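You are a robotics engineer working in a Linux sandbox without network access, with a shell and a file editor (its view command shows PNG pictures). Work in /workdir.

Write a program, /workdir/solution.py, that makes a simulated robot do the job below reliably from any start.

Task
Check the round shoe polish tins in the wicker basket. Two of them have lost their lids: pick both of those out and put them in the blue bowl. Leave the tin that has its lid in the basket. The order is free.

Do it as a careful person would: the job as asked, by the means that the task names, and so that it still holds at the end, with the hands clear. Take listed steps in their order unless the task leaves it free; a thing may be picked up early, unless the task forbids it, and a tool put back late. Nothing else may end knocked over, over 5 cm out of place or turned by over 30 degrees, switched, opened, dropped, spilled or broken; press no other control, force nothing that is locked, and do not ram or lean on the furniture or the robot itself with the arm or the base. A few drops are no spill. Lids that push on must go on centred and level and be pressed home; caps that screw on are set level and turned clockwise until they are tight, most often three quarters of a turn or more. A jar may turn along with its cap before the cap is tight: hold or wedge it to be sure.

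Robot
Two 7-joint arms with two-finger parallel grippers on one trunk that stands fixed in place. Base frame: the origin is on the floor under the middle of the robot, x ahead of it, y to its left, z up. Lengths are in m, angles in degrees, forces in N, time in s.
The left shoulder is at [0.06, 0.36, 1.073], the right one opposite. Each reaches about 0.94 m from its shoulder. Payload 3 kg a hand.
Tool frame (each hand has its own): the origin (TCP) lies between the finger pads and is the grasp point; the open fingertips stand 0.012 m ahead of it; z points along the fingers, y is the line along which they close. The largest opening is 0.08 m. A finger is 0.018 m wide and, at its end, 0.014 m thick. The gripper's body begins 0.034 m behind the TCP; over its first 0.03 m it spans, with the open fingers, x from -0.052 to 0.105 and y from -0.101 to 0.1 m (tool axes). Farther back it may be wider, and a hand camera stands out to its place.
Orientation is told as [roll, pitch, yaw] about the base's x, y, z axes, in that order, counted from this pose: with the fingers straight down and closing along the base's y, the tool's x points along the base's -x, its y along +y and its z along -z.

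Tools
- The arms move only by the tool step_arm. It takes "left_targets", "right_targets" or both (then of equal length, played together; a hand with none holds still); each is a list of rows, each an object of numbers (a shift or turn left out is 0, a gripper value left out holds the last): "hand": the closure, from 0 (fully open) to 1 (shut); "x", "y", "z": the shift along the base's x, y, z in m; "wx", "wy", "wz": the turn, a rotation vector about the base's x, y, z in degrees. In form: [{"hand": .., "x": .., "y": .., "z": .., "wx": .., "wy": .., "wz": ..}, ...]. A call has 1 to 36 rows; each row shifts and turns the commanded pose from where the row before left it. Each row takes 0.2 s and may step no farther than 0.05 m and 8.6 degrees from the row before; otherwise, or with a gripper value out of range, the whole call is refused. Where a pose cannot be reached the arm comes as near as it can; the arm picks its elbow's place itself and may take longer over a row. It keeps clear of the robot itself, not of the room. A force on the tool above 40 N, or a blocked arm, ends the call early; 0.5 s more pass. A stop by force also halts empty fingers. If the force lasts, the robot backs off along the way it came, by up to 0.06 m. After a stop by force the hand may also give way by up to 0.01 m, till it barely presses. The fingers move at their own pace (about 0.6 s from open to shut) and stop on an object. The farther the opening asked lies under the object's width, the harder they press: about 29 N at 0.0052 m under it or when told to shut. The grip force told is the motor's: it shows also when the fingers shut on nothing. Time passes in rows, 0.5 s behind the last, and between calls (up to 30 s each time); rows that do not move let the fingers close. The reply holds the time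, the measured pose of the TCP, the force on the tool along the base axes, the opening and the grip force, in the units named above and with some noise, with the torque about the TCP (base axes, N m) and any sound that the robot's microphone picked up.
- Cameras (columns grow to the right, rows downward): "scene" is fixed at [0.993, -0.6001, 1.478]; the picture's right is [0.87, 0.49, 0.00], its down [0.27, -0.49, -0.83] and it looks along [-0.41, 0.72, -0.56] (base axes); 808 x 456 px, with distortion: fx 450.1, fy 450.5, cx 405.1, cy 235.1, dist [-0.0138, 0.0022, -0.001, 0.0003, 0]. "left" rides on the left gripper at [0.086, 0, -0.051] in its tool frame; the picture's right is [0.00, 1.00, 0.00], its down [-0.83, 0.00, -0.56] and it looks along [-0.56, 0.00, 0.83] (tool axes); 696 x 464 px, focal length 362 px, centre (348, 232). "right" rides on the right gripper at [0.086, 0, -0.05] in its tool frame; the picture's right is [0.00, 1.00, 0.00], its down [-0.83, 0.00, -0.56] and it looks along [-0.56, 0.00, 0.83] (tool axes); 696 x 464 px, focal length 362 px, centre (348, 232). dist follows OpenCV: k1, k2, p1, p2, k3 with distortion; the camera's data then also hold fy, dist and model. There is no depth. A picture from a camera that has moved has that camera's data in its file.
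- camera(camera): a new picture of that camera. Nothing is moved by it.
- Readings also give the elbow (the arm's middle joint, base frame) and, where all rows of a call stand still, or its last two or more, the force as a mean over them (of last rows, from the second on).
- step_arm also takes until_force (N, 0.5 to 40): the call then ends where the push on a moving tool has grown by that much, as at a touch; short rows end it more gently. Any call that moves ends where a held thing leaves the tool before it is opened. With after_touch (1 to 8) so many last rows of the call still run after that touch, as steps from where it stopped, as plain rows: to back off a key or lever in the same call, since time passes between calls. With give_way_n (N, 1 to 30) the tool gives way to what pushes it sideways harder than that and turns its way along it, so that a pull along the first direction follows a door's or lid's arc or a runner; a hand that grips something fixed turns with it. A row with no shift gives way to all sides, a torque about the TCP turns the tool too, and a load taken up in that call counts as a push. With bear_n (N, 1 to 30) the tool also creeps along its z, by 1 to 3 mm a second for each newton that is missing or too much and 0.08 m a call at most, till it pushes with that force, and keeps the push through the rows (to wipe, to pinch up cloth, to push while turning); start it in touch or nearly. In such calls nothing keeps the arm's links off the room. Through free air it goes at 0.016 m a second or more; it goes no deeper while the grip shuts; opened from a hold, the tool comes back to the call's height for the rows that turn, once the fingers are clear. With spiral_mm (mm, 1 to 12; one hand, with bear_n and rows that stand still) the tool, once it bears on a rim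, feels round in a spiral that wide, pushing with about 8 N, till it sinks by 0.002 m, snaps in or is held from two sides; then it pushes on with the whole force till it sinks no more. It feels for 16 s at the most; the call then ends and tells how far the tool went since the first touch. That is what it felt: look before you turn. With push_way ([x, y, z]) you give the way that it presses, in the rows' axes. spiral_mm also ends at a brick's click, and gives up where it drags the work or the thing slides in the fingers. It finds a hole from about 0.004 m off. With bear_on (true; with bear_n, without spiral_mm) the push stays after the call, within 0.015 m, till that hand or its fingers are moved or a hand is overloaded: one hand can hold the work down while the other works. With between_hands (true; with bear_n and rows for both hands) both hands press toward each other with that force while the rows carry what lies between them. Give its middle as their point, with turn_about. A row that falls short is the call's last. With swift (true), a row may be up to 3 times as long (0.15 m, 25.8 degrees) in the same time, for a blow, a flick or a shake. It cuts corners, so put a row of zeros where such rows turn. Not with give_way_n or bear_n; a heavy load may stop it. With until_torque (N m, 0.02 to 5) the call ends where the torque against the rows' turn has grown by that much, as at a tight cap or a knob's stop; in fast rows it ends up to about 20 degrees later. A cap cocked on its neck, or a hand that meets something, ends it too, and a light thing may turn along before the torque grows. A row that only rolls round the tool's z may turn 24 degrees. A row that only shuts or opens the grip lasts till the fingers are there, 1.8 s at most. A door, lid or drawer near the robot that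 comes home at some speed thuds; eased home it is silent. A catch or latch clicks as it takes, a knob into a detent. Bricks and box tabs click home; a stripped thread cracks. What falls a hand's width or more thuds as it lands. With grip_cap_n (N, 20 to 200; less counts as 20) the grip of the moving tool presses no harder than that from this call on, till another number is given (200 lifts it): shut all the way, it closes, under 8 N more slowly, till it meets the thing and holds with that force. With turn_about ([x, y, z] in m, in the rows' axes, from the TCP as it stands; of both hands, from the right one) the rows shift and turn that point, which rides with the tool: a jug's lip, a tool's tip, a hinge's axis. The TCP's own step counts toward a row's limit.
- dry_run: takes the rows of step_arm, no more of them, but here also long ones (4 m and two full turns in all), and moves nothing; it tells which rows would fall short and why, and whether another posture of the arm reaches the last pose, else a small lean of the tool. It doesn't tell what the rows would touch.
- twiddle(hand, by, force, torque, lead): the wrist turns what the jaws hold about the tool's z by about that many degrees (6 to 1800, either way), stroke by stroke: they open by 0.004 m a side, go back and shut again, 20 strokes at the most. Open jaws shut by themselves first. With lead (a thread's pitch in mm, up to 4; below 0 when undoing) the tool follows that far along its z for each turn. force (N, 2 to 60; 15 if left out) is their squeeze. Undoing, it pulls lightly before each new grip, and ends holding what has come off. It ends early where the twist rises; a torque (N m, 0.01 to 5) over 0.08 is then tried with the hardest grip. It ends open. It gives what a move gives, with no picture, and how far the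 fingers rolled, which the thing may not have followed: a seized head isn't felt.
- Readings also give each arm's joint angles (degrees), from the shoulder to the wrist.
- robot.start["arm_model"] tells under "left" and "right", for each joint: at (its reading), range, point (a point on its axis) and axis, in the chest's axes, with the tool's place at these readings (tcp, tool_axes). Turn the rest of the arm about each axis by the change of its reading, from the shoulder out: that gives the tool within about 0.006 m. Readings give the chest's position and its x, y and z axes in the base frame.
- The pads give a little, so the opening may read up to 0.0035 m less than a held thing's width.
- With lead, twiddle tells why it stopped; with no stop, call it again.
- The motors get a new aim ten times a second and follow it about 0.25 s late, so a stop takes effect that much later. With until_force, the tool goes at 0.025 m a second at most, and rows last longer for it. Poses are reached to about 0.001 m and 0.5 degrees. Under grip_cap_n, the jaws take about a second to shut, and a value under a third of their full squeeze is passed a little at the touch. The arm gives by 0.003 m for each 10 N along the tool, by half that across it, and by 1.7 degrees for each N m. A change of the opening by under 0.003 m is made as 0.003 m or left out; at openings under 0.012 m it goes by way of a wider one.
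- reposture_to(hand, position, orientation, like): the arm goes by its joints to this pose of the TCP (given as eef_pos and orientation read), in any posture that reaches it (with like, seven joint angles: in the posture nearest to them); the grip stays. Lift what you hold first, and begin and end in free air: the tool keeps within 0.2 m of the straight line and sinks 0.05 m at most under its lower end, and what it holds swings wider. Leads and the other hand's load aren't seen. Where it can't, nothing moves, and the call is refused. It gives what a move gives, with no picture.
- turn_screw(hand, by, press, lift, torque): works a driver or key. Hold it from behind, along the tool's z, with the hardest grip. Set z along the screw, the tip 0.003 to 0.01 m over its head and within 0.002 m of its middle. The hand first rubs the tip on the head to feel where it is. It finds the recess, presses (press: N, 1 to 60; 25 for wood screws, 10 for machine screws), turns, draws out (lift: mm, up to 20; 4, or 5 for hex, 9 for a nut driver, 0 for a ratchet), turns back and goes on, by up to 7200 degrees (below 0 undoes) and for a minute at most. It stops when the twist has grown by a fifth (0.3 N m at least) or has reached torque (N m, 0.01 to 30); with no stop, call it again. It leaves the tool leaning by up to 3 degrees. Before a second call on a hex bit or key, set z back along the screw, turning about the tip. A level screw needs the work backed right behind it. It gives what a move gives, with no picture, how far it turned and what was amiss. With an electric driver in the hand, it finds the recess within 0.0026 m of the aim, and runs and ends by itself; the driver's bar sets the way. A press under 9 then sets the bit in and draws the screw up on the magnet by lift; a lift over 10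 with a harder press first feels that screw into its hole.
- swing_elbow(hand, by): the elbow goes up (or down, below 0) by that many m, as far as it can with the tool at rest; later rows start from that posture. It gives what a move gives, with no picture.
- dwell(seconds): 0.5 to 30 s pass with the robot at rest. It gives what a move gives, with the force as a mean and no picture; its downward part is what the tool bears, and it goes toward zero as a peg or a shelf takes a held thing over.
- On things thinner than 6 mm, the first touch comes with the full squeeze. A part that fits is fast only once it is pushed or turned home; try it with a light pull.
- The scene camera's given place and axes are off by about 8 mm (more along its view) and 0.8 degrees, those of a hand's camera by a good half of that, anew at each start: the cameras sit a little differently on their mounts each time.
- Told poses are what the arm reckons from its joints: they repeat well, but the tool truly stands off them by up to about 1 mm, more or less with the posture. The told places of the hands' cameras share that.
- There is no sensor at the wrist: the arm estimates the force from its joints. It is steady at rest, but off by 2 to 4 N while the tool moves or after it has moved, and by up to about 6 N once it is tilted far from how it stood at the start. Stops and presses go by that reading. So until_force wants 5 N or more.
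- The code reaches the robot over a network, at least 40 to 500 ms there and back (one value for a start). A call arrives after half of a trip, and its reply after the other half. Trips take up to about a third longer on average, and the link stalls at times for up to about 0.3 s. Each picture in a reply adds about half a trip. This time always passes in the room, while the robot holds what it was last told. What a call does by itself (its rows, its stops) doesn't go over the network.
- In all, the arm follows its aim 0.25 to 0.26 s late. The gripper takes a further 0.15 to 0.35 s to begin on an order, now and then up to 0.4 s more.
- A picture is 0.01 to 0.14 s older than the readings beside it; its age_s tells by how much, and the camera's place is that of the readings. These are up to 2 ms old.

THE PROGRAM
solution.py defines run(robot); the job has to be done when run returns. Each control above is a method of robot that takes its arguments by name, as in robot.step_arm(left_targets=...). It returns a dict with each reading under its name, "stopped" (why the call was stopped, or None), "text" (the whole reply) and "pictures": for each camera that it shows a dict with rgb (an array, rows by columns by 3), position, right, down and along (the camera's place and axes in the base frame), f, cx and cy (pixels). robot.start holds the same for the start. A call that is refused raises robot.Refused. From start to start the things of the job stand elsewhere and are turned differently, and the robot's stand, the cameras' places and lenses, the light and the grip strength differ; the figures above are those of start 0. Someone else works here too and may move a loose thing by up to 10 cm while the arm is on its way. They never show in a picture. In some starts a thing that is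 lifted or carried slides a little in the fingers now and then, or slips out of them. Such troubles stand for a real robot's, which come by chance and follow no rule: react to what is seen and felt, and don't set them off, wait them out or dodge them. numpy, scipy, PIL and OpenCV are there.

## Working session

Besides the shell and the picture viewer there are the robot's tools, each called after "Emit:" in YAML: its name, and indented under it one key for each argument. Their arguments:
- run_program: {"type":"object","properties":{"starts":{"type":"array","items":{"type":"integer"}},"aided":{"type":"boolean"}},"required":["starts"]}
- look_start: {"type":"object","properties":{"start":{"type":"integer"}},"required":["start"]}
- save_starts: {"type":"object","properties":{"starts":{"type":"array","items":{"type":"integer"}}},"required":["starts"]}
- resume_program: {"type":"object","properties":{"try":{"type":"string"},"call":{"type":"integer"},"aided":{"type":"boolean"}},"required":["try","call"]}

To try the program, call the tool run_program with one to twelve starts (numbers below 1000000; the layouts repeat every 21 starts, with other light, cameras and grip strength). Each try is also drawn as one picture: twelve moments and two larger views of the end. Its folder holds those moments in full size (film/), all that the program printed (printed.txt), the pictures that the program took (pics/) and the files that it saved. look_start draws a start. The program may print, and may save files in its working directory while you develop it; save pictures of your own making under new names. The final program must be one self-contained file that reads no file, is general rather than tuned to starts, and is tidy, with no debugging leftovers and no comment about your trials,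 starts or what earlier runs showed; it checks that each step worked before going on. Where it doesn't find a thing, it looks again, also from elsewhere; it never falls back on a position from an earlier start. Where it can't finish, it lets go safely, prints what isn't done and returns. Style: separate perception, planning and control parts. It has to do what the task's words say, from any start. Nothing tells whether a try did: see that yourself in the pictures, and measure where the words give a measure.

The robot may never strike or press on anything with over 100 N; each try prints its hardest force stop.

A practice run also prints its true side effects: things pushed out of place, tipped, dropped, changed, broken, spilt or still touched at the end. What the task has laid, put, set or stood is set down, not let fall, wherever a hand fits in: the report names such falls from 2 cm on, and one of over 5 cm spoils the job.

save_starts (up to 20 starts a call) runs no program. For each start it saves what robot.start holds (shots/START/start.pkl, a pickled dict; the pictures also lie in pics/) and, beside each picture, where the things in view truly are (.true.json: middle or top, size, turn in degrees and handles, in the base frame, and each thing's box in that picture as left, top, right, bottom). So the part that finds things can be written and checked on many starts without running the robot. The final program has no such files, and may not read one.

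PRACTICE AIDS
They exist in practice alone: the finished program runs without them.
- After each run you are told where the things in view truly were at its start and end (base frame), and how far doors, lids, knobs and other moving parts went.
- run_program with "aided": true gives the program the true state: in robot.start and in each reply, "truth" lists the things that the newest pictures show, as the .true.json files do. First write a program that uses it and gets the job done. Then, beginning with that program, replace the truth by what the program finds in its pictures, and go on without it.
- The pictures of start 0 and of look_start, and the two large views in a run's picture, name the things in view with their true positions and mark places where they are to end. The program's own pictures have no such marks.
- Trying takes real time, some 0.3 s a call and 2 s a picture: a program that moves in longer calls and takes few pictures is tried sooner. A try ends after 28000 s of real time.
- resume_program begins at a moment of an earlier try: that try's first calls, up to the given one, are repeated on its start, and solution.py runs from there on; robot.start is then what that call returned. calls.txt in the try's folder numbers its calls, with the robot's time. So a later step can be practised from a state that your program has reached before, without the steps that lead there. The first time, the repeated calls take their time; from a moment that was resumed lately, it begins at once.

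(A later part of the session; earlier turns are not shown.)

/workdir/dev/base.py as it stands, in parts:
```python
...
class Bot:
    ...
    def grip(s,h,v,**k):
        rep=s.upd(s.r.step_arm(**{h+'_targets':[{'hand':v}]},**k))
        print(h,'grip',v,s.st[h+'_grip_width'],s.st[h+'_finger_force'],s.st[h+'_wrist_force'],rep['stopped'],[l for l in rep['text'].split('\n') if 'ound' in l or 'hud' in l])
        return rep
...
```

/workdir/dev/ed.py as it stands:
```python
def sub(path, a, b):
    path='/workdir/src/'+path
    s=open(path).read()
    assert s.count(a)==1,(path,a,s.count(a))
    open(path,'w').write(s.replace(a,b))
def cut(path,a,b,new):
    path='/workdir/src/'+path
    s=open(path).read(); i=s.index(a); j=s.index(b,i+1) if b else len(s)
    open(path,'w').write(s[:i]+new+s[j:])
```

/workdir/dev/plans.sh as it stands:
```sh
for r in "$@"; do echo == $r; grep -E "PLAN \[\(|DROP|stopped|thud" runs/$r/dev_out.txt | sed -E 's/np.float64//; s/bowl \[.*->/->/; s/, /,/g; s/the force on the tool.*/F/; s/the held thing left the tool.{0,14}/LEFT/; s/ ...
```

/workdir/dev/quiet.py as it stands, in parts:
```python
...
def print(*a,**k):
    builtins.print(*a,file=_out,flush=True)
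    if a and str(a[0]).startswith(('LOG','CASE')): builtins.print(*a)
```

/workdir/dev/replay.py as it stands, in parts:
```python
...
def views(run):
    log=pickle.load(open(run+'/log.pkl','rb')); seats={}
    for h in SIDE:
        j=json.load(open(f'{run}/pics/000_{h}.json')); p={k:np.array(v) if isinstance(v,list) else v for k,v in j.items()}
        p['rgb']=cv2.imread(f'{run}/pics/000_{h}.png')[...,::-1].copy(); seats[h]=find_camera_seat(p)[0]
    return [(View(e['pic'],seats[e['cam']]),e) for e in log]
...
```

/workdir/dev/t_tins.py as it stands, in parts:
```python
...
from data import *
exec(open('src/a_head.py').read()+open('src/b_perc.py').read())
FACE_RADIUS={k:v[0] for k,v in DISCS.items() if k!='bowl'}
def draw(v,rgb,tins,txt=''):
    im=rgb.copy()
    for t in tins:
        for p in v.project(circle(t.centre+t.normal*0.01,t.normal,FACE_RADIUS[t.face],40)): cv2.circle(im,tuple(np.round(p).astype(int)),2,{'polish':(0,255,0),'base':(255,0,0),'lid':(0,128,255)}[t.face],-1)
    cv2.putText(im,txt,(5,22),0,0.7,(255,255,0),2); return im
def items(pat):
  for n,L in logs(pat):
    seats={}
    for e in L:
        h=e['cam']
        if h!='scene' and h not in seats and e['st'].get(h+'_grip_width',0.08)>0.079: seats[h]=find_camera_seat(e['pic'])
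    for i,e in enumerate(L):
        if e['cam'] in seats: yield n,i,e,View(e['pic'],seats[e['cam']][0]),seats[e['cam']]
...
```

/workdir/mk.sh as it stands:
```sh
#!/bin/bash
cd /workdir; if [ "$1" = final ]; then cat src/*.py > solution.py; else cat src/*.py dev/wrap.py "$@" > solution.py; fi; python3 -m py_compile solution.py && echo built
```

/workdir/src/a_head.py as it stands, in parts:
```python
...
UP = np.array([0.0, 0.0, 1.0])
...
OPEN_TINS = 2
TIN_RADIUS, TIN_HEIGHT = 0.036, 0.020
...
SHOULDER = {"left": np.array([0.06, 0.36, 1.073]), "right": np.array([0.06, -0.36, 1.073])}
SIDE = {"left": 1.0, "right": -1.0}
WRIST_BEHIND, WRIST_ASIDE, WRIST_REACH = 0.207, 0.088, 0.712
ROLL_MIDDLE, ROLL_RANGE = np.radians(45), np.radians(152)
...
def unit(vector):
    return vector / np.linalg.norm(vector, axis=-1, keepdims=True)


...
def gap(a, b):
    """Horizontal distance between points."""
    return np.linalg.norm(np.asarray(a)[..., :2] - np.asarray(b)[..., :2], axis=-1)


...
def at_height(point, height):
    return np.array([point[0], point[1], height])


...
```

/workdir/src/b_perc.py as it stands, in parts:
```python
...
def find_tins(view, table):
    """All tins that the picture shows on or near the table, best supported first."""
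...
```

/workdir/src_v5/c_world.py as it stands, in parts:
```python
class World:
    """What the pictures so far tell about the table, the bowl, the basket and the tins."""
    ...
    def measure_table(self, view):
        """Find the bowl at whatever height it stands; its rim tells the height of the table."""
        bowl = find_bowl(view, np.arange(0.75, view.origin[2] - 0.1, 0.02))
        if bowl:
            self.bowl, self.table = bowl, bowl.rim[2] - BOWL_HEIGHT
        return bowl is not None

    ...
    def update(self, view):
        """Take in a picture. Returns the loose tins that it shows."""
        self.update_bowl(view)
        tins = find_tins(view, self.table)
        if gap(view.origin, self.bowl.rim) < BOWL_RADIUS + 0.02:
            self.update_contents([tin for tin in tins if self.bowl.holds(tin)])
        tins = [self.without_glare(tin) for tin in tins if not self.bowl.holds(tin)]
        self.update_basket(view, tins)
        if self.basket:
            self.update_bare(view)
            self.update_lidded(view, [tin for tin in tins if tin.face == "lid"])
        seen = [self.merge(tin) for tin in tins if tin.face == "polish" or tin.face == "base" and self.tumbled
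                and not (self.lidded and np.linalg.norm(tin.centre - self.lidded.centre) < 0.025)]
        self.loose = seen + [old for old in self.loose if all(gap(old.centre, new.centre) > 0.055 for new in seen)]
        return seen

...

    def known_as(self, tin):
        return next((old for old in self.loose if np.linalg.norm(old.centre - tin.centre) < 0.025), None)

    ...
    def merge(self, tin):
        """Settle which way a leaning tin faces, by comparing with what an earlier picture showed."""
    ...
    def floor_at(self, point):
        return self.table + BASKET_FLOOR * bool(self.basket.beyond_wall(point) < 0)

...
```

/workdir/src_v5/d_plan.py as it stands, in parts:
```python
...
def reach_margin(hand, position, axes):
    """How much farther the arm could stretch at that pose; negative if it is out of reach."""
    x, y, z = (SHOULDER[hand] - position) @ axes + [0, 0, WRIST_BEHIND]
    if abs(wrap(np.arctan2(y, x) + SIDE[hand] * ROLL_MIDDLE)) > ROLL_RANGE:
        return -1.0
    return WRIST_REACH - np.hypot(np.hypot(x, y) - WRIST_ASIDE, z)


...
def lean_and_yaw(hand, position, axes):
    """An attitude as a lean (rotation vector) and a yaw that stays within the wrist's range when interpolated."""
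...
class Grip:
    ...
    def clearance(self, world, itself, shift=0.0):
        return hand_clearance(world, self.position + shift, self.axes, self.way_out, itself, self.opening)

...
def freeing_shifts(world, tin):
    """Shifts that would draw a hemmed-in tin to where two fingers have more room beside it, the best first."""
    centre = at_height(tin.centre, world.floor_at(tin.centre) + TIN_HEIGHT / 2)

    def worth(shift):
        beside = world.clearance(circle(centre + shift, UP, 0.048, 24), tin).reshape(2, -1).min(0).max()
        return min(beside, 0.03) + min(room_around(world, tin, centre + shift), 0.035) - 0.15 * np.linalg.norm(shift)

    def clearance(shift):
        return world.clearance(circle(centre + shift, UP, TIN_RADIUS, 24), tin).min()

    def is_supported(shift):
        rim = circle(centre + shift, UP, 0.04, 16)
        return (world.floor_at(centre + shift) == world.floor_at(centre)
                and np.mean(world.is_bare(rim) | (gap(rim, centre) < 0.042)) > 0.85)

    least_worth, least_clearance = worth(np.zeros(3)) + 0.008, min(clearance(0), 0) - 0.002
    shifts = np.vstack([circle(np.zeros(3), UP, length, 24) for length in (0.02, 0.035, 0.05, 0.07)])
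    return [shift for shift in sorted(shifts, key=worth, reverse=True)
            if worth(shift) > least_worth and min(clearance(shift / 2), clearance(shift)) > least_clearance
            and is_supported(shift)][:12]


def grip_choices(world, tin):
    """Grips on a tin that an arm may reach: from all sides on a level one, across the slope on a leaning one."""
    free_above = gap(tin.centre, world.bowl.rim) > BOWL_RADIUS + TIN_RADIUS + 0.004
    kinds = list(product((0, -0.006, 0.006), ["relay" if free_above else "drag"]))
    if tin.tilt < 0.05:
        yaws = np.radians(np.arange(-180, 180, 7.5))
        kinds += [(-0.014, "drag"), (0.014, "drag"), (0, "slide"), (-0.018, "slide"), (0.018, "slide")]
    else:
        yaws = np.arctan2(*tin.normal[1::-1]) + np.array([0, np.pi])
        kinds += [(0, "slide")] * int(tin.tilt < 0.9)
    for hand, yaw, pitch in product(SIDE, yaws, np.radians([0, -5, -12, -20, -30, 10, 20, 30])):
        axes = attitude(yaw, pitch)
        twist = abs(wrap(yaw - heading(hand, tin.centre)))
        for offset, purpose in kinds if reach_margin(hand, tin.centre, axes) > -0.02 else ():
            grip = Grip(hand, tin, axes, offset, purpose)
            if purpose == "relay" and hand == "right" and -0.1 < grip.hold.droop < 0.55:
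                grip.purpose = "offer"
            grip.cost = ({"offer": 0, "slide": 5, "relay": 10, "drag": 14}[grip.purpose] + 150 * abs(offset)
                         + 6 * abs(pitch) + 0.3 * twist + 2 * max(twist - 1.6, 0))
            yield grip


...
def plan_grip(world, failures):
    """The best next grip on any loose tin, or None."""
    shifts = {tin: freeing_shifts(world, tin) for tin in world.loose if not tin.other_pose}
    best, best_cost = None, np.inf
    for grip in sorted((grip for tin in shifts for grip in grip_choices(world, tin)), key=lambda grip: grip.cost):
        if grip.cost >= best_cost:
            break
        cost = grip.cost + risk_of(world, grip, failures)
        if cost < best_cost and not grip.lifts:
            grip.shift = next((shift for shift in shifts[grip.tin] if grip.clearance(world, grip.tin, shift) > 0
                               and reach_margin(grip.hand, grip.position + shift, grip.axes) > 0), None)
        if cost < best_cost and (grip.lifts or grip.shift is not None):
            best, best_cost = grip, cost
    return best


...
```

```bash
cd /workdir && cat > dev/t_false.py <<'E'
import sys; sys.path.insert(0,'dev')
from t_tins import *
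false=[];cnt=0
for pat in sys.argv[2:]:
  for n,i,e,v,seat in items(pat):
    if e['tag'] in ('hand_over','hover_over_bowl') or not e['truth']: continue
    cnt+=1
    T=[t for t in e['truth'] if t['name'].endswith('polish tin')]
    for x in find_tins(v,0.86):
        near=[t for t in T if np.linalg.norm(x.centre-t['centre'])<0.03]
        bad=not near or (near[0]['name'].startswith('black') and x.face!='lid')
        if bad and x.face!='lid':
            o=min(e['truth'],key=lambda t:np.linalg.norm(x.centre-t['centre']))
            print(n,i,e['tag'],x.face,np.round(x.centre,3),round(np.degrees(x.tilt)),round(x.score,2),bool(x.other_pose),o['name'],round(np.linalg.norm(x.centre-o['centre']),3),flush=True)
            false.append(draw(v,e['pic']['rgb'],[x],f"{n} {i}"))
print('pics',cnt,'false',len(false)); pickle.dump(false,open('/tmp/false%s.pkl'%sys.argv[1],'wb'))
E
export OMP_NUM_THREADS=1; (timeout 560 python3 dev/t_false.py a 028 030 > /tmp/fa.txt 2>&1 &) ; timeout 560 python3 dev/t_false.py b 029 > /tmp/fb.txt 2>&1; sleep 5; cat /tmp/fa.txt /tmp/fb.txt | cut -c1-150
```

```text
pics 0 false 0
pics 0 false 0
```

```bash
cd /workdir && cat dev/data.py; ls runs/029_start35 runs/030_start7
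```

```text
import pickle,glob,numpy as np,cv2
def logs(pat='runs/*/log.pkl'):
    for f in sorted(glob.glob(pat)):
        yield f.split('/')[1],pickle.load(open(f,'rb'))
def mont(ims,out,cols=3,w=464):
    ims=[cv2.resize(i,(w,int(w*i.shape[0]/i.shape[1])),interpolation=cv2.INTER_AREA) for i in ims]
    h=max(i.shape[0] for i in ims); ims=[np.pad(i,((0,h-i.shape[0]),(0,0),(0,0))) for i in ims]
    while len(ims)%cols: ims.append(ims[0]*0)
    cv2.imwrite(out,np.vstack([np.hstack(ims[i:i+cols]) for i in range(0,len(ims),cols)])[...,::-1])
import json,os
def starts():
    for s in sorted(int(x.split('/')[-1]) for x in glob.glob('shots/*')):
        d=pickle.load(open(f'shots/{s}/start.pkl','rb'))
        yield f's{s}',[dict(cam=h,tag='start',pic=d['pictures'][h],st=d,truth=json.load(open(f'shots/{s}/pics/000_{h}.true.json'))['things']) for h in('left','right')]
_logs=logs
def logs(pat='runs/*/log.pkl'):
    if pat=='all':
        yield from _logs(); yield from starts()
    elif pat=='starts': yield from starts()
    else: yield from _logs(pat)
runs/029_start35:
calls.txt
dev_out.txt
film
film.png
log.pkl
pics
printed.txt
solution.py

runs/030_start7:
calls.txt
dev_out.txt
film
film.png
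log.pkl
pics
printed.txt
solution.py
```

```bash
cd /workdir && export OMP_NUM_THREADS=1; (timeout 560 python3 dev/t_false.py a 'runs/028*/log.pkl' 'runs/030*/log.pkl' > /tmp/fa.txt 2>&1 &) ; timeout 560 python3 dev/t_false.py b 'runs/029*/log.pkl' > /tmp/fb.txt 2>&1; sleep 5; cat /tmp/fa.txt /tmp/fb.txt | cut -c1-150
```

```text
028_start27 21 confirm polish [1.066 0.631 0.869] 0 0.67 False bangle 0.321
028_start40 48 look_at base [ 0.615 -0.177  0.885] 0 0.58 False black shoe polish tin lid 0.003
pics 337 false 2
029_start31 1 look_at base [ 1.193 -0.372  0.863] 0 0.51 False rechargeable cell 0.284
029_start39 38 look_at base [ 0.915 -0.216  0.864] 54 0.72 True brown shoe polish tin 0.074
029_start39 39 look_at base [ 1.285 -0.368  0.869] 0 0.72 False rechargeable cell 0.253
029_start39 41 look_at base [ 0.909 -0.209  0.867] 53 0.74 True brown shoe polish tin 0.064
029_start39 42 look_at base [ 1.309 -0.38   0.868] 0 0.72 False rechargeable cell 0.278
pics 398 false 5
```

```bash
cd /workdir && cat dev/ed.py dev/resume.py dev/replay.py; bash dev/plans.sh 029_start39 | tail -12; grep -n "LEFT" runs/029_start39/dev_out.txt | cut -c1-140; grep LOOK runs/029_start39/dev_out.txt | tail -32 | cut -c1-150 | head -12
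```

```text
def sub(path, a, b):
    path='/workdir/src/'+path
    s=open(path).read()
    assert s.count(a)==1,(path,a,s.count(a))
    open(path,'w').write(s.replace(a,b))
def cut(path,a,b,new):
    path='/workdir/src/'+path
    s=open(path).read(); i=s.index(a); j=s.index(b,i+1) if b else len(s)
    open(path,'w').write(s[:i]+new+s[j:])

def _before(spy):
    for h in SIDE:
        spy.r.step_arm(**{h+'_targets':[{'hand':0.0}]})
    a=Arms.__new__(Arms); a.robot=spy.r; a.poses,a.openings={},{}; a.note(spy.r.dwell(seconds=0.5))
    for h in SIDE:
        a.shift(h,max(0,1.05-a.poses[h][0][2])*UP+1e-3); a.move({h:[park_pose(h)]})
    spy.start=dict(spy.r.dwell(seconds=0.5),pictures={h:spy.r.camera(camera=h)['pictures'][h] for h in SIDE})
    wi=World.__init__
    def init(w): wi(w); w.tumbled=True
    World.__init__=init
import sys,time,pickle; sys.path.insert(0,'dev')
from data import *
exec(''.join(open(f).read() for f in sorted(glob.glob('src/*.py'))))
def views(run):
    log=pickle.load(open(run+'/log.pkl','rb')); seats={}
    for h in SIDE:
        j=json.load(open(f'{run}/pics/000_{h}.json')); p={k:np.array(v) if isinstance(v,list) else v for k,v in j.items()}
        p['rgb']=cv2.imread(f'{run}/pics/000_{h}.png')[...,::-1].copy(); seats[h]=find_camera_seat(p)[0]
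    return [(View(e['pic'],seats[e['cam']]),e) for e in log]
if __name__=='__main__':
  for run in sys.argv[1:]:
    w=World(); print(run)
    for i,(v,e) in enumerate(views(run)):
        if i==0: w.measure_table(v); continue
        if e['tag'] not in('look_at','confirm'): continue
        b=w.basket; w.update(v)
        if w.basket is not b: print(' ',i,e['cam'],e['tag'],round(v.tcp[2],2),np.round(w.basket.rim[:2],3),round(np.degrees(w.basket.yaw),1),end=';')
    print()
   PLAN [('polish',[0.83,-0.193,0.875],0,False)] -> ('right','offer',15,0,0,(0.0),None)
90 t171 offer R 22 [0.781,-0.1571,1.0296] [0,-10,110] w 0.0151 F [1,1,1] stopped in row 18 (right hand): LEFTrd: thud
   PLAN [('base',[0.888,-0.155,0.899],54,False)] -> None
   PLAN [('base',[0.89,-0.155,0.897],54,False)] -> None
   PLAN [('base',[0.893,-0.158,0.894],53,False)] -> None
   PLAN [('base',[0.894,-0.159,0.893],53,False)] -> None
   PLAN [('base',[0.889,-0.154,0.897],54,False)] -> None
   PLAN [('base',[0.888,-0.159,0.903],55,False)] -> None
   PLAN [('base',[0.889,-0.154,0.894],53,False)] -> None
   PLAN [('base',[0.89,-0.159,0.894],53,False)] -> None
   PLAN [('base',[0.89,-0.155,0.897],54,False),('base',[1.295,-0.37,0.866],0,False),('base',[0.915,-0.216,0.864],53,True)] -> None
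   PLAN [('base',[0.892,-0.156,0.899],54,False),('base',[1.309,-0.38,0.868],0,False)] -> None
71 lay_in_bowl>inspect_bowl>look_at LOOK left #17 [0.857, -0.153, 0.875]/0 [0.8, 0.132, 0.915]/0 [0.812, 0.122, 0.874]/0
74 find_next_grip>look_at LOOK right #18 [0.857, -0.153, 0.875]/0 [0.8, 0.132, 0.915]/0 [0.812, 0.122, 0.874]/0
76 come_above>confirm LOOK right #19 [0.857, -0.153, 0.875]/0 [0.8, 0.132, 0.915]/0 [0.812, 0.122, 0.874]/0
83 find_next_grip>look_at LOOK right #20 [0.828, -0.193, 0.875]/0 [0.8, 0.132, 0.915]/0 [0.812, 0.122, 0.874]/0
85 come_above>confirm LOOK right #21 [0.828, -0.193, 0.875]/0 [0.8, 0.132, 0.915]/0 [0.812, 0.122, 0.874]/0
87 take>confirm LOOK right #22 [0.828, -0.193, 0.875]/0 [0.8, 0.132, 0.915]/0 [0.812, 0.122, 0.874]/0
94 find_next_grip>look_at LOOK right #23 [0.887, -0.156, 0.896]/127 [0.8, 0.132, 0.915]/0 [0.812, 0.122, 0.874]/0
96 find_next_grip>look_at LOOK right #24 [0.887, -0.156, 0.896]/127 [0.8, 0.132, 0.915]/0 [0.812, 0.122, 0.874]/0
98 find_next_grip>look_at LOOK right #25 [0.887, -0.156, 0.896]/127 [0.8, 0.132, 0.915]/0 [0.812, 0.122, 0.874]/0
100 find_next_grip>look_at LOOK right #26 [0.887, -0.156, 0.896]/127 [0.8, 0.132, 0.915]/0 [0.812, 0.122, 0.874]/0
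102 find_next_grip>look_at LOOK right #27 [0.887, -0.156, 0.896]/127 [0.8, 0.132, 0.915]/0 [0.812, 0.122, 0.874]/0
105 find_next_grip>look_at LOOK left #28 [0.887, -0.156, 0.896]/127 [0.8, 0.132, 0.915]/0 [0.812, 0.122, 0.874]/0
```

```bash
cd /workdir && python3 - <<'E'
import sys; sys.path.insert(0,'dev')
from ed import *
sub('c_world.py','''        tins = find_tins(view, self.table)
        if gap''','''        tins = [tin for tin in find_tins(view, self.table) if gap(tin.centre, list(SHOULDER.values())).min() < ARM_REACH]
        if gap''')
sub('c_world.py','''        seen = [self.merge(tin) for tin in tins if tin.face == "polish" or tin.face == "base" and self.tumbled
                and not (self.lidded and np.linalg.norm(tin.centre - self.lidded.centre) < 0.025)]
''','''        missing = OPEN_TINS - self.bowl_count - sum(tin.face == "polish" for tin in tins)
        seen = [self.merge(tin) for tin in tins if tin.face == "polish" or missing > 0 and self.is_upturned(tin)]
''')
sub('c_world.py','''    def known_as(self, tin):''','''    def is_upturned(self, tin):
        """Whether a disc can be the base of a lidless tin that has fallen."""
        is_lidded = self.lidded and np.linalg.norm(tin.centre - self.lidded.centre) < 0.025
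        return tin.face == "base" and self.tumbled and not is_lidded

    def known_as(self, tin):''')
sub('a_head.py','WRIST_BEHIND, WRIST_ASIDE, WRIST_REACH = 0.207, 0.088, 0.712','ARM_REACH, WRIST_REACH, WRIST_BEHIND, WRIST_ASIDE = 0.95, 0.712, 0.207, 0.088')
E
python3 dev/show.py 029_start39:23,24,25
```

```text
(no output)
```

View /tmp/m.png

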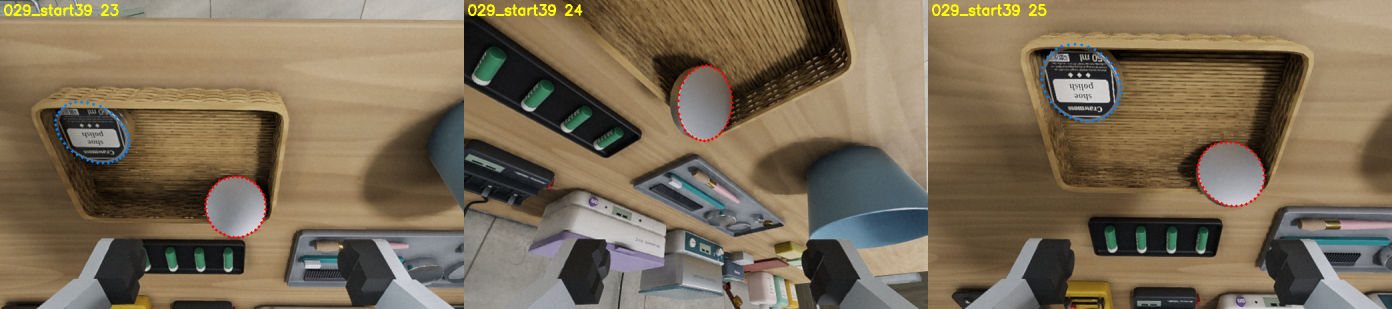

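```bash
cd /workdir && python3 - <<'E'
import sys; sys.path.insert(0,'dev')
from ed import *
sub('d_plan.py','''            and is_supported(shift)][:12]
''','''            and is_supported(shift)]


def plan_shift(world, grip, shifts):
    """The first of these shifts that the hand can make, or None; fingertips move a steep tin only across its slope."""
    if grip.purpose == "slide" and grip.tin.tilt > 0.6:
        shifts = [shift for shift in shifts if abs(unit(shift) @ grip.tin.normal) < 0.25]
    return next((shift for shift in shifts[:12] if grip.clearance(world, grip.tin, shift) > 0
                 and reach_margin(grip.hand, grip.position + shift, grip.axes) > 0), None)
''')
sub('d_plan.py','''            grip.shift = next((shift for shift in shifts[grip.tin] if grip.clearance(world, grip.tin, shift) > 0
                               and reach_margin(grip.hand, grip.position + shift, grip.axes) > 0), None)
''','''            grip.shift = plan_shift(world, grip, shifts[grip.tin])
''')
sub('d_plan.py','int(tin.tilt < 0.9)','int(tin.tilt < 1.15)')
E
cat > /tmp/t39.py <<'E'
import sys; sys.path.insert(0,'dev')
from replay import *
V=views('runs/029_start39'); w=World(); w.measure_table(V[0][0])
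for i in (1,2): w.update(V[i][0])
w.loose=[]; w.tumbled=True
for i in (23,24): w.update(V[i][0])
t=w.loose[0]; print(t.centre,t.normal,t.other_pose)
S=freeing_shifts(w,t); print(len(S),[np.round(s[:2],3).tolist() for s in S if abs(unit(s)@t.normal)<0.25])
for g in grip_choices(w,t):
    print(g.hand,g.purpose,round(np.degrees(lean_and_yaw(g.hand,g.position,g.axes)[3])),round(np.degrees(np.arcsin(g.axes[2,0]))),g.offset,np.round(g.position,3),round(reach_margin(g.hand,g.position+0.03*g.way_out,g.axes),3),round(g.clearance(w,t),4)) if g.offset==0 else 0
g=plan_grip(w,[]); print(g and (g.hand,g.purpose,g.shift))
E
OMP_NUM_THREADS=1 python3 /tmp/t39.py
```

```text
[ 0.88834696 -0.1552988   0.89906069] [-0.81185036  0.0138806   0.58374544] None
6 []
right relay 179 10 0 [ 0.888 -0.155  0.904] -0.022 -0.0133
right slide 179 10 0 [ 0.888 -0.155  0.94 ] -0.02 0.0221
right relay 179 20 0 [ 0.888 -0.155  0.905] 0.01 -0.0133
right slide 179 20 0 [ 0.888 -0.155  0.941] 0.017 0.0216
right offer 179 30 0 [ 0.888 -0.155  0.906] 0.036 -0.0133
right slide 179 30 0 [ 0.888 -0.155  0.941] 0.049 0.0207
right relay -1 -12 0 [ 0.888 -0.155  0.904] -0.015 -0.0133
right slide -1 -12 0 [ 0.888 -0.155  0.941] -0.012 0.0221
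right relay -1 -20 0 [ 0.888 -0.155  0.905] 0.01 -0.0133
right slide -1 -20 0 [ 0.888 -0.155  0.941] 0.017 0.0216
right relay -1 -30 0 [ 0.888 -0.155  0.906] 0.036 -0.0133
right slide -1 -30 0 [ 0.888 -0.155  0.941] 0.049 0.0167
None
```

```bash
cd /workdir && python3 - <<'E'
import sys; sys.path.insert(0,'dev')
from ed import *
cut('d_plan.py','''            and is_supported(shift)]
''','def grip_choices','''            and is_supported(shift)][:12]


def rolling_shifts(world, tin):
    """Shifts along whatever a steep tin leans on that give two fingers room beside it, the best first."""
    along = unit(np.cross(UP, tin.normal))
    foot = at_height(tin.centre + 0.012 * tin.normal, world.floor_at(tin.centre) + TIN_HEIGHT / 2)
    span = foot + np.outer(np.linspace(-0.056, 0.056, 24), along)

    def room(shift):
        return min(world.clearance(span + shift, tin).min(), 0.015)

    shifts = np.outer([0.025, -0.025, 0.04, -0.04], along) if tin.tilt > 0.6 else []
    return [shift for shift in sorted(shifts, key=room, reverse=True) if room(shift) > max(room(0), 0) + 0.004]


''')
sub('d_plan.py','''            grip.shift = plan_shift(world, grip, shifts[grip.tin])
''','''            grip.shift = next((shift for shift in shifts[grip.tin] if grip.clearance(world, grip.tin, shift) > 0
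                               and reach_margin(grip.hand, grip.position + shift, grip.axes) > 0), None)
''')
sub('d_plan.py','''    shifts = {tin: freeing_shifts(world, tin) for tin in world.loose if not tin.other_pose}''','''    shifts = {tin: rolling_shifts(world, tin) + freeing_shifts(world, tin) for tin in world.loose if not tin.other_pose}''')
sub('d_plan.py','''    along = unit(np.cross(UP, tin.normal))
    foot''','''    if tin.tilt < 0.6:
        return []
    along = unit(np.cross(UP, tin.normal))
    foot''')
sub('d_plan.py',''', along) if tin.tilt > 0.6 else []''',''', along)''')
E
sed -i 's/^S=.*/print(rolling_shifts(w,t))/' /tmp/t39.py; OMP_NUM_THREADS=1 python3 /tmp/t39.py | sed -n '1,2p;$p'; ./mk.sh dev/resume.py; sed -n 88,96p runs/029_start39/calls.txt | cut -c1-120
```

```text
[ 0.88834696 -0.1552988   0.89906069] [-0.81185036  0.0138806   0.58374544] None
[array([-0.0006838 , -0.03999415,  0.        ]), array([-0.00042737, -0.02499635,  0.        ])]
('right', 'slide', array([-0.0006838 , -0.03999415,  0.        ]))
built
88 165.2 s step_arm
89 166.9 s step_arm
90 171.1 s step_arm
91 172.0 s step_arm
92 173.4 s step_arm
93 177.1 s step_arm
94 177.2 s camera
95 180.2 s step_arm
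96 180.3 s camera
```

Emit:
resume_program:
  try: "029_start39"
  call: 93
  aided: true

```text
start 39: the program ran to its end; ended at 419 s after 135 calls; force stops 0; side effects: none; picture: runs/031_start39/film.png
truly, at the start (base frame, m): brown shoe polish tin middle [0.815, -0.173, 0.875], turned -90.0 degrees; drip bowl middle [0.799, 0.132, 0.915], turned -51.0 degrees; brown shoe polish tin middle [0.848, -0.248, 0.875], turned -90.0 degrees
truly, at the end (base frame, m): brown shoe polish tin middle [0.778, 0.146, 0.889], turned 40.0 degrees; drip bowl middle [0.799, 0.132, 0.915], turned -52.0 degrees; brown shoe polish tin middle [0.813, 0.121, 0.874], turned -111.0 degrees
truly, parts that move: UV steriliser start button slides from 0 (shut) to 2 (open) mm: -0 at the start, -0 to -0 on the way, -0 at the end; battery charger switch turns from -7 (shut) to 7 (open) degrees: -7 at the start, -7 to -7 on the way, -7 at the end; ultrasonic cleaner start button slides from 0 (shut) to 2 (open) mm: -0 at the start, -0 to -0 on the way, -0 at the end; ultrasonic cleaner timer turns from 0 (shut) to 120 (open) degrees: 0 at the start, 0 to 0 on the way, 0 at the end; battery tester spring contact slides from 0 (shut) to 2 (open) mm: -0 at the start, -0 to -0 on the way, -0 at the end
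Trying again: the tin slipped out of the right hand.
Trying again: the tin slipped out of the right hand.
Not done: 1 lidless tin(s) not in the bowl.
```

```bash
cd /workdir && bash dev/plans.sh 031_start39; grep LOOK runs/031_start39/dev_out.txt | cut -c1-160 | tail -22
```

```text
== 031_start39
   PLAN [('base',[0.888,-0.156,0.898],54,False)] -> ('right','slide',-1,-20,0,(7.2),([-0.00068382,-0.03999415, 0.        ]))
15 t215 slide R 17 [0.8918,-0.1552,0.9323] [0,-20,-1] w 0.0496 F [0,-1,2] stopped in row 17 (right hand): F
   PLAN [('base',[0.873,-0.181,0.876],0,False)] -> ('right','slide',15,-12,0,(6.3),([-3.46482323e-02,-4.94974742e-03, 2.47487373e-11]))
24 t231 slide R 24 [0.8732,-0.1787,0.8976] [0,-12,15] w 0.0496 F [1,1,3] stopped in row 24 (right hand): F
   PLAN [('base',[0.84,-0.185,0.878],0,False)] -> ('right','offer',30,0,0.006,(1.0),None)
36 t251 offer R 20 [0.8255,-0.1885,0.9671] [0,0,36] w 0.0441 F [2,2,1] stopped in row 4 (right hand): LEFT
   PLAN [('base',[0.826,-0.177,0.875],0,False)] -> ('right','offer',-45,0,0,(0.3),None)
47 t269 offer R 29 [0.8232,-0.1781,0.9676] [0,0,-41] w 0.0218 F [0,2,-1] stopped in row 4 (right hand): LEFT
   PLAN [('base',[0.826,-0.178,0.875],0,False)] -> ('right','offer',-45,0,0,(0.3),None)
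67 lay_in_bowl>hover_over_bowl LOOK left #18 [0.804, 0.171, 1.029]/90 [0.8, 0.132, 0.915]/0 [0.812, 0.122, 0.874]/0
69 lay_in_bowl>hover_over_bowl LOOK left #19 [0.8, 0.166, 1.03]/90 [0.8, 0.132, 0.915]/0 [0.812, 0.122, 0.874]/0
76 lay_in_bowl>inspect_bowl>look_at LOOK left #20 [0.778, 0.146, 0.889]/28 [0.799, 0.132, 0.915]/0 [0.813, 0.121, 0.874]/0
79 find_next_grip>look_at LOOK right #21 [0.778, 0.146, 0.889]/28 [0.799, 0.132, 0.915]/0 [0.813, 0.121, 0.874]/0
81 find_next_grip>look_at LOOK right #22 [0.778, 0.146, 0.889]/28 [0.799, 0.132, 0.915]/0 [0.813, 0.121, 0.874]/0
84 find_next_grip>inspect_bowl>look_at LOOK left #23 [0.778, 0.146, 0.889]/28 [0.799, 0.132, 0.915]/0 [0.813, 0.121, 0.874]/0
87 find_next_grip>look_at LOOK right #24 [0.778, 0.146, 0.889]/28 [0.799, 0.132, 0.915]/0 [0.813, 0.121, 0.874]/0
90 find_next_grip>look_at LOOK left #25 [0.778, 0.146, 0.889]/28 [0.799, 0.132, 0.915]/0 [0.813, 0.121, 0.874]/0
93 find_next_grip>look_at LOOK right #26 [0.778, 0.146, 0.889]/28 [0.799, 0.132, 0.915]/0 [0.813, 0.121, 0.874]/0
96 find_next_grip>look_at LOOK left #27 [0.778, 0.146, 0.889]/28 [0.799, 0.132, 0.915]/0 [0.813, 0.121, 0.874]/0
99 find_next_grip>look_at LOOK right #28 [0.778, 0.146, 0.889]/28 [0.799, 0.132, 0.915]/0 [0.813, 0.121, 0.874]/0
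101 find_next_grip>look_at LOOK right #29 [0.778, 0.146, 0.889]/28 [0.799, 0.132, 0.915]/0 [0.813, 0.121, 0.874]/0
103 find_next_grip>look_at LOOK right #30 [0.778, 0.146, 0.889]/28 [0.799, 0.132, 0.915]/0 [0.813, 0.121, 0.874]/0
106 find_next_grip>look_at LOOK left #31 [0.778, 0.146, 0.889]/28 [0.799, 0.132, 0.915]/0 [0.813, 0.121, 0.874]/0
108 find_next_grip>look_at LOOK left #32 [0.778, 0.146, 0.889]/28 [0.799, 0.132, 0.915]/0 [0.813, 0.121, 0.874]/0
110 find_next_grip>look_at LOOK left #33 [0.778, 0.146, 0.889]/28 [0.799, 0.132, 0.915]/0 [0.813, 0.121, 0.874]/0
112 find_next_grip>look_at LOOK left #34 [0.778, 0.146, 0.889]/28 [0.799, 0.132, 0.915]/0 [0.813, 0.121, 0.874]/0
114 find_next_grip>look_at LOOK left #35 [0.778, 0.146, 0.889]/28 [0.799, 0.132, 0.915]/0 [0.813, 0.121, 0.874]/0
117 find_next_grip>look_at LOOK right #36 [0.778, 0.146, 0.889]/28 [0.799, 0.132, 0.915]/0 [0.813, 0.121, 0.874]/0
120 find_next_grip>look_at LOOK left #37 [0.778, 0.146, 0.889]/28 [0.799, 0.132, 0.915]/0 [0.813, 0.121, 0.874]/0
122 find_next_grip>look_at LOOK left #38 [0.778, 0.146, 0.889]/28 [0.799, 0.132, 0.915]/0 [0.813, 0.121, 0.874]/0
124 find_next_grip>look_at LOOK left #39 [0.778, 0.146, 0.889]/28 [0.799, 0.132, 0.915]/0 [0.813, 0.121, 0.874]/0
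```

```bash
cd /workdir && ./mk.sh && cp -r src src_v6
```

```text
built
```

Emit:
run_program:
  starts: [210,211,212,213,214,215,216,217,218,219,220,221]
  aided: true

```text
start 210: the program ran to its end; ended at 124 s after 63 calls; force stops 0; side effects: none; picture: runs/032_start210/film.png
truly, at the start (base frame, m): brown shoe polish tin middle [0.806, -0.095, 0.875], turned -90.0 degrees; drip bowl middle [0.777, 0.233, 0.915], turned 155.0 degrees; brown shoe polish tin middle [0.839, -0.17, 0.875], turned -90.0 degrees; black shoe polish tin lid middle [0.783, -0.228, 0.883], turned -90.0 degrees; black shoe polish tin middle [0.783, -0.228, 0.875], turned -90.0 degrees; welcome basket middle [0.821, -0.15, 0.882], turned -90.0 degrees
truly, at the end (base frame, m): brown shoe polish tin middle [0.789, 0.25, 0.874], turned 21.0 degrees; drip bowl middle [0.777, 0.235, 0.915], turned 156.0 degrees; brown shoe polish tin middle [0.789, 0.237, 0.894], turned -12.0 degrees
truly, parts that move: ultrasonic cleaner start button slides from 0 (shut) to 2 (open) mm: -0 at the start, -0 to -0 on the way, -0 at the end; battery tester spring contact slides from 0 (shut) to 2 (open) mm: -0 at the start, -0 to -0 on the way, -0 at the end; UV steriliser start button slides from 0 (shut) to 2 (open) mm: -0 at the start, -0 to -0 on the way, -0 at the end; battery charger switch turns from -7 (shut) to 7 (open) degrees: -7 at the start, -7 to -7 on the way, -7 at the end; ultrasonic cleaner timer turns from 0 (shut) to 120 (open) degrees: 0 at the start, 0 to 0 on the way, 0 at the end; ultrasonic cleaner lid turns from 0 (shut) to 100 (open) degrees: -0 at the start, -0 to -0 on the way, -0 at the end
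Done: both lidless tins are in the bowl.

start 211: the program ran to its end; ended at 124 s after 63 calls; force stops 0; side effects: none; picture: runs/032_start211/film.png
truly, at the start (base frame, m): brown shoe polish tin middle [0.732, -0.145, 0.875], turned -90.0 degrees; drip bowl middle [0.71, 0.133, 0.915], turned 79.0 degrees; brown shoe polish tin middle [0.765, -0.22, 0.875], turned -90.0 degrees; black shoe polish tin lid middle [0.709, -0.278, 0.883], turned -90.0 degrees; black shoe polish tin middle [0.709, -0.278, 0.875], turned -90.0 degrees; welcome basket middle [0.747, -0.2, 0.882], turned -90.0 degrees
truly, at the end (base frame, m): brown shoe polish tin middle [0.713, 0.151, 0.874], turned 27.0 degrees; drip bowl middle [0.71, 0.132, 0.915], turned 79.0 degrees; brown shoe polish tin middle [0.716, 0.141, 0.894], turned -8.0 degrees; black shoe polish tin lid middle [0.709, -0.278, 0.883], turned -90.0 degrees; black shoe polish tin middle [0.709, -0.278, 0.875], turned -90.0 degrees
truly, parts that move: UV steriliser start button slides from 0 (shut) to 2 (open) mm: -0 at the start, -0 to -0 on the way, -0 at the end; battery tester spring contact slides from 0 (shut) to 2 (open) mm: -0 at the start, -0 to -0 on the way, -0 at the end; battery charger switch turns from -7 (shut) to 7 (open) degrees: -7 at the start, -7 to -7 on the way, -7 at the end
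Done: both lidless tins are in the bowl.

start 212: the program ran to its end; ended at 129 s after 69 calls; force stops 0; side effects: none; picture: runs/032_start212/film.png
truly, at the start (base frame, m): brown shoe polish tin middle [0.688, -0.045, 0.875], turned -90.0 degrees; drip bowl middle [0.703, 0.18, 0.915], turned -90.0 degrees; brown shoe polish tin middle [0.721, -0.12, 0.875], turned -90.0 degrees; black shoe polish tin lid middle [0.665, -0.178, 0.883], turned -90.0 degrees; black shoe polish tin middle [0.665, -0.178, 0.875], turned -90.0 degrees; welcome basket middle [0.703, -0.1, 0.882], turned -90.0 degrees
truly, at the end (base frame, m): brown shoe polish tin middle [0.712, 0.176, 0.874], turned 33.0 degrees; drip bowl middle [0.703, 0.18, 0.915], turned -90.0 degrees; brown shoe polish tin middle [0.71, 0.164, 0.894], turned -13.0 degrees; black shoe polish tin lid middle [0.665, -0.178, 0.883], turned -90.0 degrees; black shoe polish tin middle [0.665, -0.178, 0.875], turned -90.0 degrees
truly, parts that move: battery tester spring contact slides from 0 (shut) to 2 (open) mm: -0 at the start, -0 to -0 on the way, -0 at the end
Trying again: the tin is not where it was.
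Done: both lidless tins are in the bowl.

start 213: the program ran to its end; ended at 122 s after 64 calls; force stops 0; side effects: none; picture: runs/032_start213/film.png
truly, at the start (base frame, m): brown shoe polish tin middle [0.697, -0.045, 0.875], turned -90.0 degrees; drip bowl middle [0.719, 0.239, 0.915], turned -91.0 degrees; brown shoe polish tin middle [0.73, -0.12, 0.875], turned -90.0 degrees; black shoe polish tin lid middle [0.674, -0.178, 0.883], turned -90.0 degrees; black shoe polish tin middle [0.674, -0.178, 0.875], turned -90.0 degrees; welcome basket middle [0.712, -0.1, 0.882], turned -90.0 degrees
truly, at the end (base frame, m): brown shoe polish tin middle [0.726, 0.256, 0.874], turned 29.0 degrees; drip bowl middle [0.719, 0.239, 0.915], turned -91.0 degrees; brown shoe polish tin middle [0.728, 0.25, 0.894], turned -21.0 degrees; medicine cabinet door middle [0.451, -0.703, 1.385], turned to 0.0 degrees (shut 0.0, open 95.0); black shoe polish tin lid middle [0.674, -0.178, 0.883], turned -90.0 degrees; black shoe polish tin middle [0.674, -0.178, 0.875], turned -90.0 degrees
truly, parts that move: medicine cabinet door turns from 0 (shut) to 95 (open) degrees: 0 at the start, 0 to 0 on the way, 0 at the end; ultrasonic cleaner start button slides from 0 (shut) to 2 (open) mm: -0 at the start, -0 to -0 on the way, -0 at the end
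Done: both lidless tins are in the bowl.

start 214: the program ran to its end; ended at 123 s after 63 calls; force stops 0; side effects: none; picture: runs/032_start214/film.png
truly, at the start (base frame, m): brown shoe polish tin middle [0.7, -0.145, 0.875], turned -90.0 degrees; drip bowl middle [0.739, 0.24, 0.915], turned 86.0 degrees; brown shoe polish tin middle [0.733, -0.22, 0.875], turned -90.0 degrees; black shoe polish tin lid middle [0.677, -0.278, 0.883], turned -90.0 degrees; black shoe polish tin middle [0.677, -0.278, 0.875], turned -90.0 degrees; welcome basket middle [0.715, -0.2, 0.882], turned -90.0 degrees; make-up brush middle [0.882, 0.07, 0.872], turned -2.0 degrees; cleaning tray middle [0.93, 0.15, 0.867], turned -90.0 degrees
truly, at the end (base frame, m): brown shoe polish tin middle [0.756, 0.232, 0.874], turned 30.0 degrees; drip bowl middle [0.739, 0.24, 0.915], turned 86.0 degrees; brown shoe polish tin middle [0.753, 0.22, 0.894], turned -13.0 degrees; black shoe polish tin lid middle [0.677, -0.278, 0.883], turned -90.0 degrees; black shoe polish tin middle [0.677, -0.278, 0.875], turned -90.0 degrees; medicine cabinet door middle [0.451, -0.803, 1.385], turned to 0.0 degrees (shut 0.0, open 95.0)
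truly, parts that move: medicine cabinet door turns from 0 (shut) to 95 (open) degrees: 0 at the start, 0 to 0 on the way, 0 at the end; ultrasonic cleaner start button slides from 0 (shut) to 2 (open) mm: -0 at the start, -0 to -0 on the way, -0 at the end; ultrasonic cleaner timer turns from 0 (shut) to 120 (open) degrees: 0 at the start, 0 to 0 on the way, 0 at the end; battery charger switch turns from -7 (shut) to 7 (open) degrees: -7 at the start, -7 to -7 on the way, -7 at the end
Done: both lidless tins are in the bowl.

start 215: the program ran to its end; ended at 130 s after 64 calls; force stops 0; side effects: none; picture: runs/032_start215/film.png
truly, at the start (base frame, m): brown shoe polish tin middle [0.769, -0.095, 0.875], turned -90.0 degrees; drip bowl middle [0.766, 0.262, 0.915], turned 165.0 degrees; brown shoe polish tin middle [0.802, -0.17, 0.875], turned -90.0 degrees; black shoe polish tin lid middle [0.746, -0.228, 0.883], turned -90.0 degrees; black shoe polish tin middle [0.746, -0.228, 0.875], turned -90.0 degrees; welcome basket middle [0.784, -0.15, 0.882], turned -90.0 degrees
truly, at the end (base frame, m): brown shoe polish tin middle [0.762, 0.273, 0.874], turned 23.0 degrees; drip bowl middle [0.767, 0.263, 0.915], turned 165.0 degrees; brown shoe polish tin middle [0.754, 0.256, 0.894], turned -11.0 degrees; medicine cabinet door middle [0.501, -0.753, 1.385], turned to 0.0 degrees (shut 0.0, open 95.0); black shoe polish tin lid middle [0.746, -0.228, 0.883], turned -90.0 degrees
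truly, parts that move: medicine cabinet door turns from 0 (shut) to 95 (open) degrees: 0 at the start, 0 to 0 on the way, 0 at the end; battery tester spring contact slides from 0 (shut) to 2 (open) mm: -0 at the start, -0 to -0 on the way, -0 at the end; ultrasonic cleaner start button slides from 0 (shut) to 2 (open) mm: -0 at the start, -0 to -0 on the way, -0 at the end; ultrasonic cleaner timer turns from 0 (shut) to 120 (open) degrees: 0 at the start, 0 to 0 on the way, 0 at the end
Done: both lidless tins are in the bowl.

start 216: the program ran to its end; ended at 124 s after 64 calls; force stops 0; side effects: none; picture: runs/032_start216/film.png
truly, at the start (base frame, m): brown shoe polish tin middle [0.696, -0.095, 0.875], turned -90.0 degrees; drip bowl middle [0.726, 0.294, 0.915], turned -108.0 degrees; brown shoe polish tin middle [0.729, -0.17, 0.875], turned -90.0 degrees; black shoe polish tin lid middle [0.673, -0.228, 0.883], turned -90.0 degrees; black shoe polish tin middle [0.673, -0.228, 0.875], turned -90.0 degrees; welcome basket middle [0.711, -0.15, 0.882], turned -90.0 degrees
truly, at the end (base frame, m): brown shoe polish tin middle [0.72, 0.287, 0.874], turned 57.0 degrees; drip bowl middle [0.726, 0.293, 0.915], turned -108.0 degrees; brown shoe polish tin middle [0.719, 0.284, 0.894], turned -11.0 degrees; medicine cabinet door middle [0.451, -0.753, 1.385], turned to 0.0 degrees (shut 0.0, open 95.0); black shoe polish tin lid middle [0.673, -0.228, 0.883], turned -90.0 degrees; black shoe polish tin middle [0.673, -0.228, 0.875], turned -90.0 degrees
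truly, parts that move: medicine cabinet door turns from 0 (shut) to 95 (open) degrees: 0 at the start, 0 to 0 on the way, 0 at the end; ultrasonic cleaner start button slides from 0 (shut) to 2 (open) mm: -0 at the start, -0 to -0 on the way, -0 at the end; battery charger switch turns from -7 (shut) to 7 (open) degrees: -7 at the start, -7 to -7 on the way, -7 at the end; ultrasonic cleaner timer turns from 0 (shut) to 120 (open) degrees: 0 at the start, 0 to 0 on the way, 0 at the end
Done: both lidless tins are in the bowl.

start 217: the program ran to its end; ended at 114 s after 63 calls; force stops 0; side effects: none; picture: runs/032_start217/film.png
truly, at the start (base frame, m): brown shoe polish tin middle [0.645, -0.145, 0.875], turned -90.0 degrees; drip bowl middle [0.665, 0.192, 0.915], turned 79.0 degrees; brown shoe polish tin middle [0.678, -0.22, 0.875], turned -90.0 degrees; black shoe polish tin lid middle [0.622, -0.278, 0.883], turned -90.0 degrees; black shoe polish tin middle [0.622, -0.278, 0.875], turned -90.0 degrees; welcome basket middle [0.66, -0.2, 0.882], turned -90.0 degrees; tap aerator middle [0.835, 0.25, 0.872], turned -90.0 degrees; make-up brush middle [0.827, 0.07, 0.872], turned -2.0 degrees; gold ring middle [0.835, 0.3, 0.868], turned -90.0 degrees; cleaning tray middle [0.875, 0.15, 0.867], turned -90.0 degrees; toothbrush middle [0.87, 0.07, 0.873], turned -90.0 degrees; shower rose middle [0.9, 0.195, 0.872], turned -90.0 degrees; bangle middle [0.905, 0.28, 0.868], turned -90.0 degrees
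truly, at the end (base frame, m): brown shoe polish tin middle [0.672, 0.187, 0.874], turned 32.0 degrees; drip bowl middle [0.665, 0.192, 0.915], turned 79.0 degrees; brown shoe polish tin middle [0.674, 0.183, 0.894], turned -11.0 degrees; black shoe polish tin lid middle [0.622, -0.278, 0.883], turned -90.0 degrees; black shoe polish tin middle [0.622, -0.278, 0.875], turned -90.0 degrees; welcome basket middle [0.66, -0.2, 0.882], turned -90.0 degrees; medicine cabinet door middle [0.401, -0.803, 1.385], turned to 0.0 degrees (shut 0.0, open 95.0)
truly, parts that move: medicine cabinet door turns from 0 (shut) to 95 (open) degrees: 0 at the start, 0 to 0 on the way, 0 at the end
Done: both lidless tins are in the bowl.

start 218: the program ran to its end; ended at 132 s after 70 calls; force stops 0; side effects: none; picture: runs/032_start218/film.png
truly, at the start (base frame, m): brown shoe polish tin middle [0.678, -0.095, 0.875], turned -90.0 degrees; drip bowl middle [0.684, 0.259, 0.915], turned 122.0 degrees; brown shoe polish tin middle [0.711, -0.17, 0.875], turned -90.0 degrees; black shoe polish tin lid middle [0.655, -0.228, 0.883], turned -90.0 degrees; black shoe polish tin middle [0.655, -0.228, 0.875], turned -90.0 degrees; tap aerator middle [0.868, 0.3, 0.872], turned -90.0 degrees; gold ring middle [0.868, 0.35, 0.868], turned -90.0 degrees
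truly, at the end (base frame, m): brown shoe polish tin middle [0.696, 0.236, 0.894], turned -68.0 degrees; drip bowl middle [0.685, 0.258, 0.915], turned 122.0 degrees; black shoe polish tin lid middle [0.655, -0.228, 0.883], turned -90.0 degrees; black shoe polish tin middle [0.655, -0.228, 0.875], turned -90.0 degrees
truly, parts that move: battery charger switch turns from -7 (shut) to 7 (open) degrees: -7 at the start, -7 to -7 on the way, -7 at the end; UV steriliser start button slides from 0 (shut) to 2 (open) mm: -0 at the start, -0 to -0 on the way, -0 at the end; battery tester spring contact slides from 0 (shut) to 2 (open) mm: -0 at the start, -0 to -0 on the way, -0 at the end; ultrasonic cleaner start button slides from 0 (shut) to 2 (open) mm: -0 at the start, -0 to -0 on the way, -0 at the end; ultrasonic cleaner timer turns from 0 (shut) to 120 (open) degrees: 0 at the start, 0 to 0 on the way, 0 at the end
Trying again: the tin is not where it was.
Done: both lidless tins are in the bowl.

start 219: the program ran to its end; ended at 131 s after 64 calls; force stops 0; side effects: none; picture: runs/032_start219/film.png
truly, at the start (base frame, m): brown shoe polish tin middle [0.715, -0.105, 0.875], turned -90.0 degrees; drip bowl middle [0.685, 0.358, 0.915], turned -53.0 degrees; brown shoe polish tin middle [0.748, -0.18, 0.875], turned -90.0 degrees; black shoe polish tin lid middle [0.692, -0.238, 0.883], turned -90.0 degrees; black shoe polish tin middle [0.692, -0.238, 0.875], turned -90.0 degrees; welcome basket middle [0.73, -0.16, 0.882], turned -90.0 degrees
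truly, at the end (base frame, m): brown shoe polish tin middle [0.678, 0.347, 0.874], turned 57.0 degrees; drip bowl middle [0.685, 0.358, 0.915], turned -53.0 degrees; brown shoe polish tin middle [0.677, 0.335, 0.894], turned -13.0 degrees; medicine cabinet left code dial middle [0.475, -0.791, 1.24], turned to 0.0 degrees (shut 0.0, open 120.0); black shoe polish tin lid middle [0.692, -0.238, 0.883], turned -90.0 degrees; black shoe polish tin middle [0.692, -0.238, 0.875], turned -90.0 degrees; medicine cabinet door middle [0.401, -0.803, 1.385], turned to 0.0 degrees (shut 0.0, open 95.0)
truly, parts that move: medicine cabinet left code dial turns from 0 (shut) to 120 (open) degrees: 0 at the start, 0 to 0 on the way, 0 at the end; medicine cabinet door turns from 0 (shut) to 95 (open) degrees: 0 at the start, 0 to 0 on the way, 0 at the end; UV steriliser start button slides from 0 (shut) to 2 (open) mm: -0 at the start, -0 to -0 on the way, -0 at the end; battery charger switch turns from -7 (shut) to 7 (open) degrees: -7 at the start, -7 to -7 on the way, -7 at the end; ultrasonic cleaner timer turns from 0 (shut) to 120 (open) degrees: 0 at the start, 0 to 0 on the way, 0 at the end
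Done: both lidless tins are in the bowl.

start 220: the program ran to its end; ended at 118 s after 63 calls; force stops 0; side effects: none; picture: runs/032_start220/film.png
truly, at the start (base frame, m): brown shoe polish tin middle [0.715, -0.109, 0.875], turned -90.0 degrees; drip bowl middle [0.685, 0.148, 0.915], turned -80.0 degrees; brown shoe polish tin middle [0.748, -0.184, 0.875], turned -90.0 degrees; black shoe polish tin lid middle [0.692, -0.242, 0.883], turned -90.0 degrees; black shoe polish tin middle [0.692, -0.242, 0.875], turned -90.0 degrees
truly, at the end (base frame, m): brown shoe polish tin middle [0.69, 0.135, 0.894], turned -46.0 degrees; drip bowl middle [0.685, 0.148, 0.915], turned -80.0 degrees; brown shoe polish tin middle [0.682, 0.145, 0.874], turned 11.0 degrees; black shoe polish tin lid middle [0.692, -0.242, 0.883], turned -90.0 degrees; black shoe polish tin middle [0.692, -0.242, 0.875], turned -90.0 degrees
truly, parts that move: UV steriliser start button slides from 0 (shut) to 2 (open) mm: -0 at the start, -0 to -0 on the way, -0 at the end; battery charger switch turns from -7 (shut) to 7 (open) degrees: -7 at the start, -7 to -7 on the way, -7 at the end
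Done: both lidless tins are in the bowl.

start 221: the program ran to its end; ended at 137 s after 74 calls; force stops 0; side effects: none; picture: runs/032_start221/film.png
truly, at the start (base frame, m): brown shoe polish tin middle [0.77, -0.095, 0.875], turned -90.0 degrees; drip bowl middle [0.774, 0.241, 0.915], turned 103.0 degrees; brown shoe polish tin middle [0.803, -0.17, 0.875], turned -90.0 degrees
truly, at the end (base frame, m): brown shoe polish tin middle [0.757, 0.223, 0.894], turned 46.0 degrees; drip bowl middle [0.774, 0.241, 0.915], turned 103.0 degrees; brown shoe polish tin middle [0.769, 0.236, 0.874], turned 11.0 degrees; black shoe polish tin lid middle [0.747, -0.228, 0.883], turned -90.0 degrees
truly, parts that move: UV steriliser start button slides from 0 (shut) to 2 (open) mm: -0 at the start, -0 to -0 on the way, -0 at the end; ultrasonic cleaner start button slides from 0 (shut) to 2 (open) mm: -0 at the start, -0 to -0 on the way, -0 at the end; ultrasonic cleaner timer turns from 0 (shut) to 120 (open) degrees: 0 at the start, 0 to 0 on the way, 0 at the end
Trying again: the tin slipped out of the right hand.
Done: both lidless tins are in the bowl.
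```

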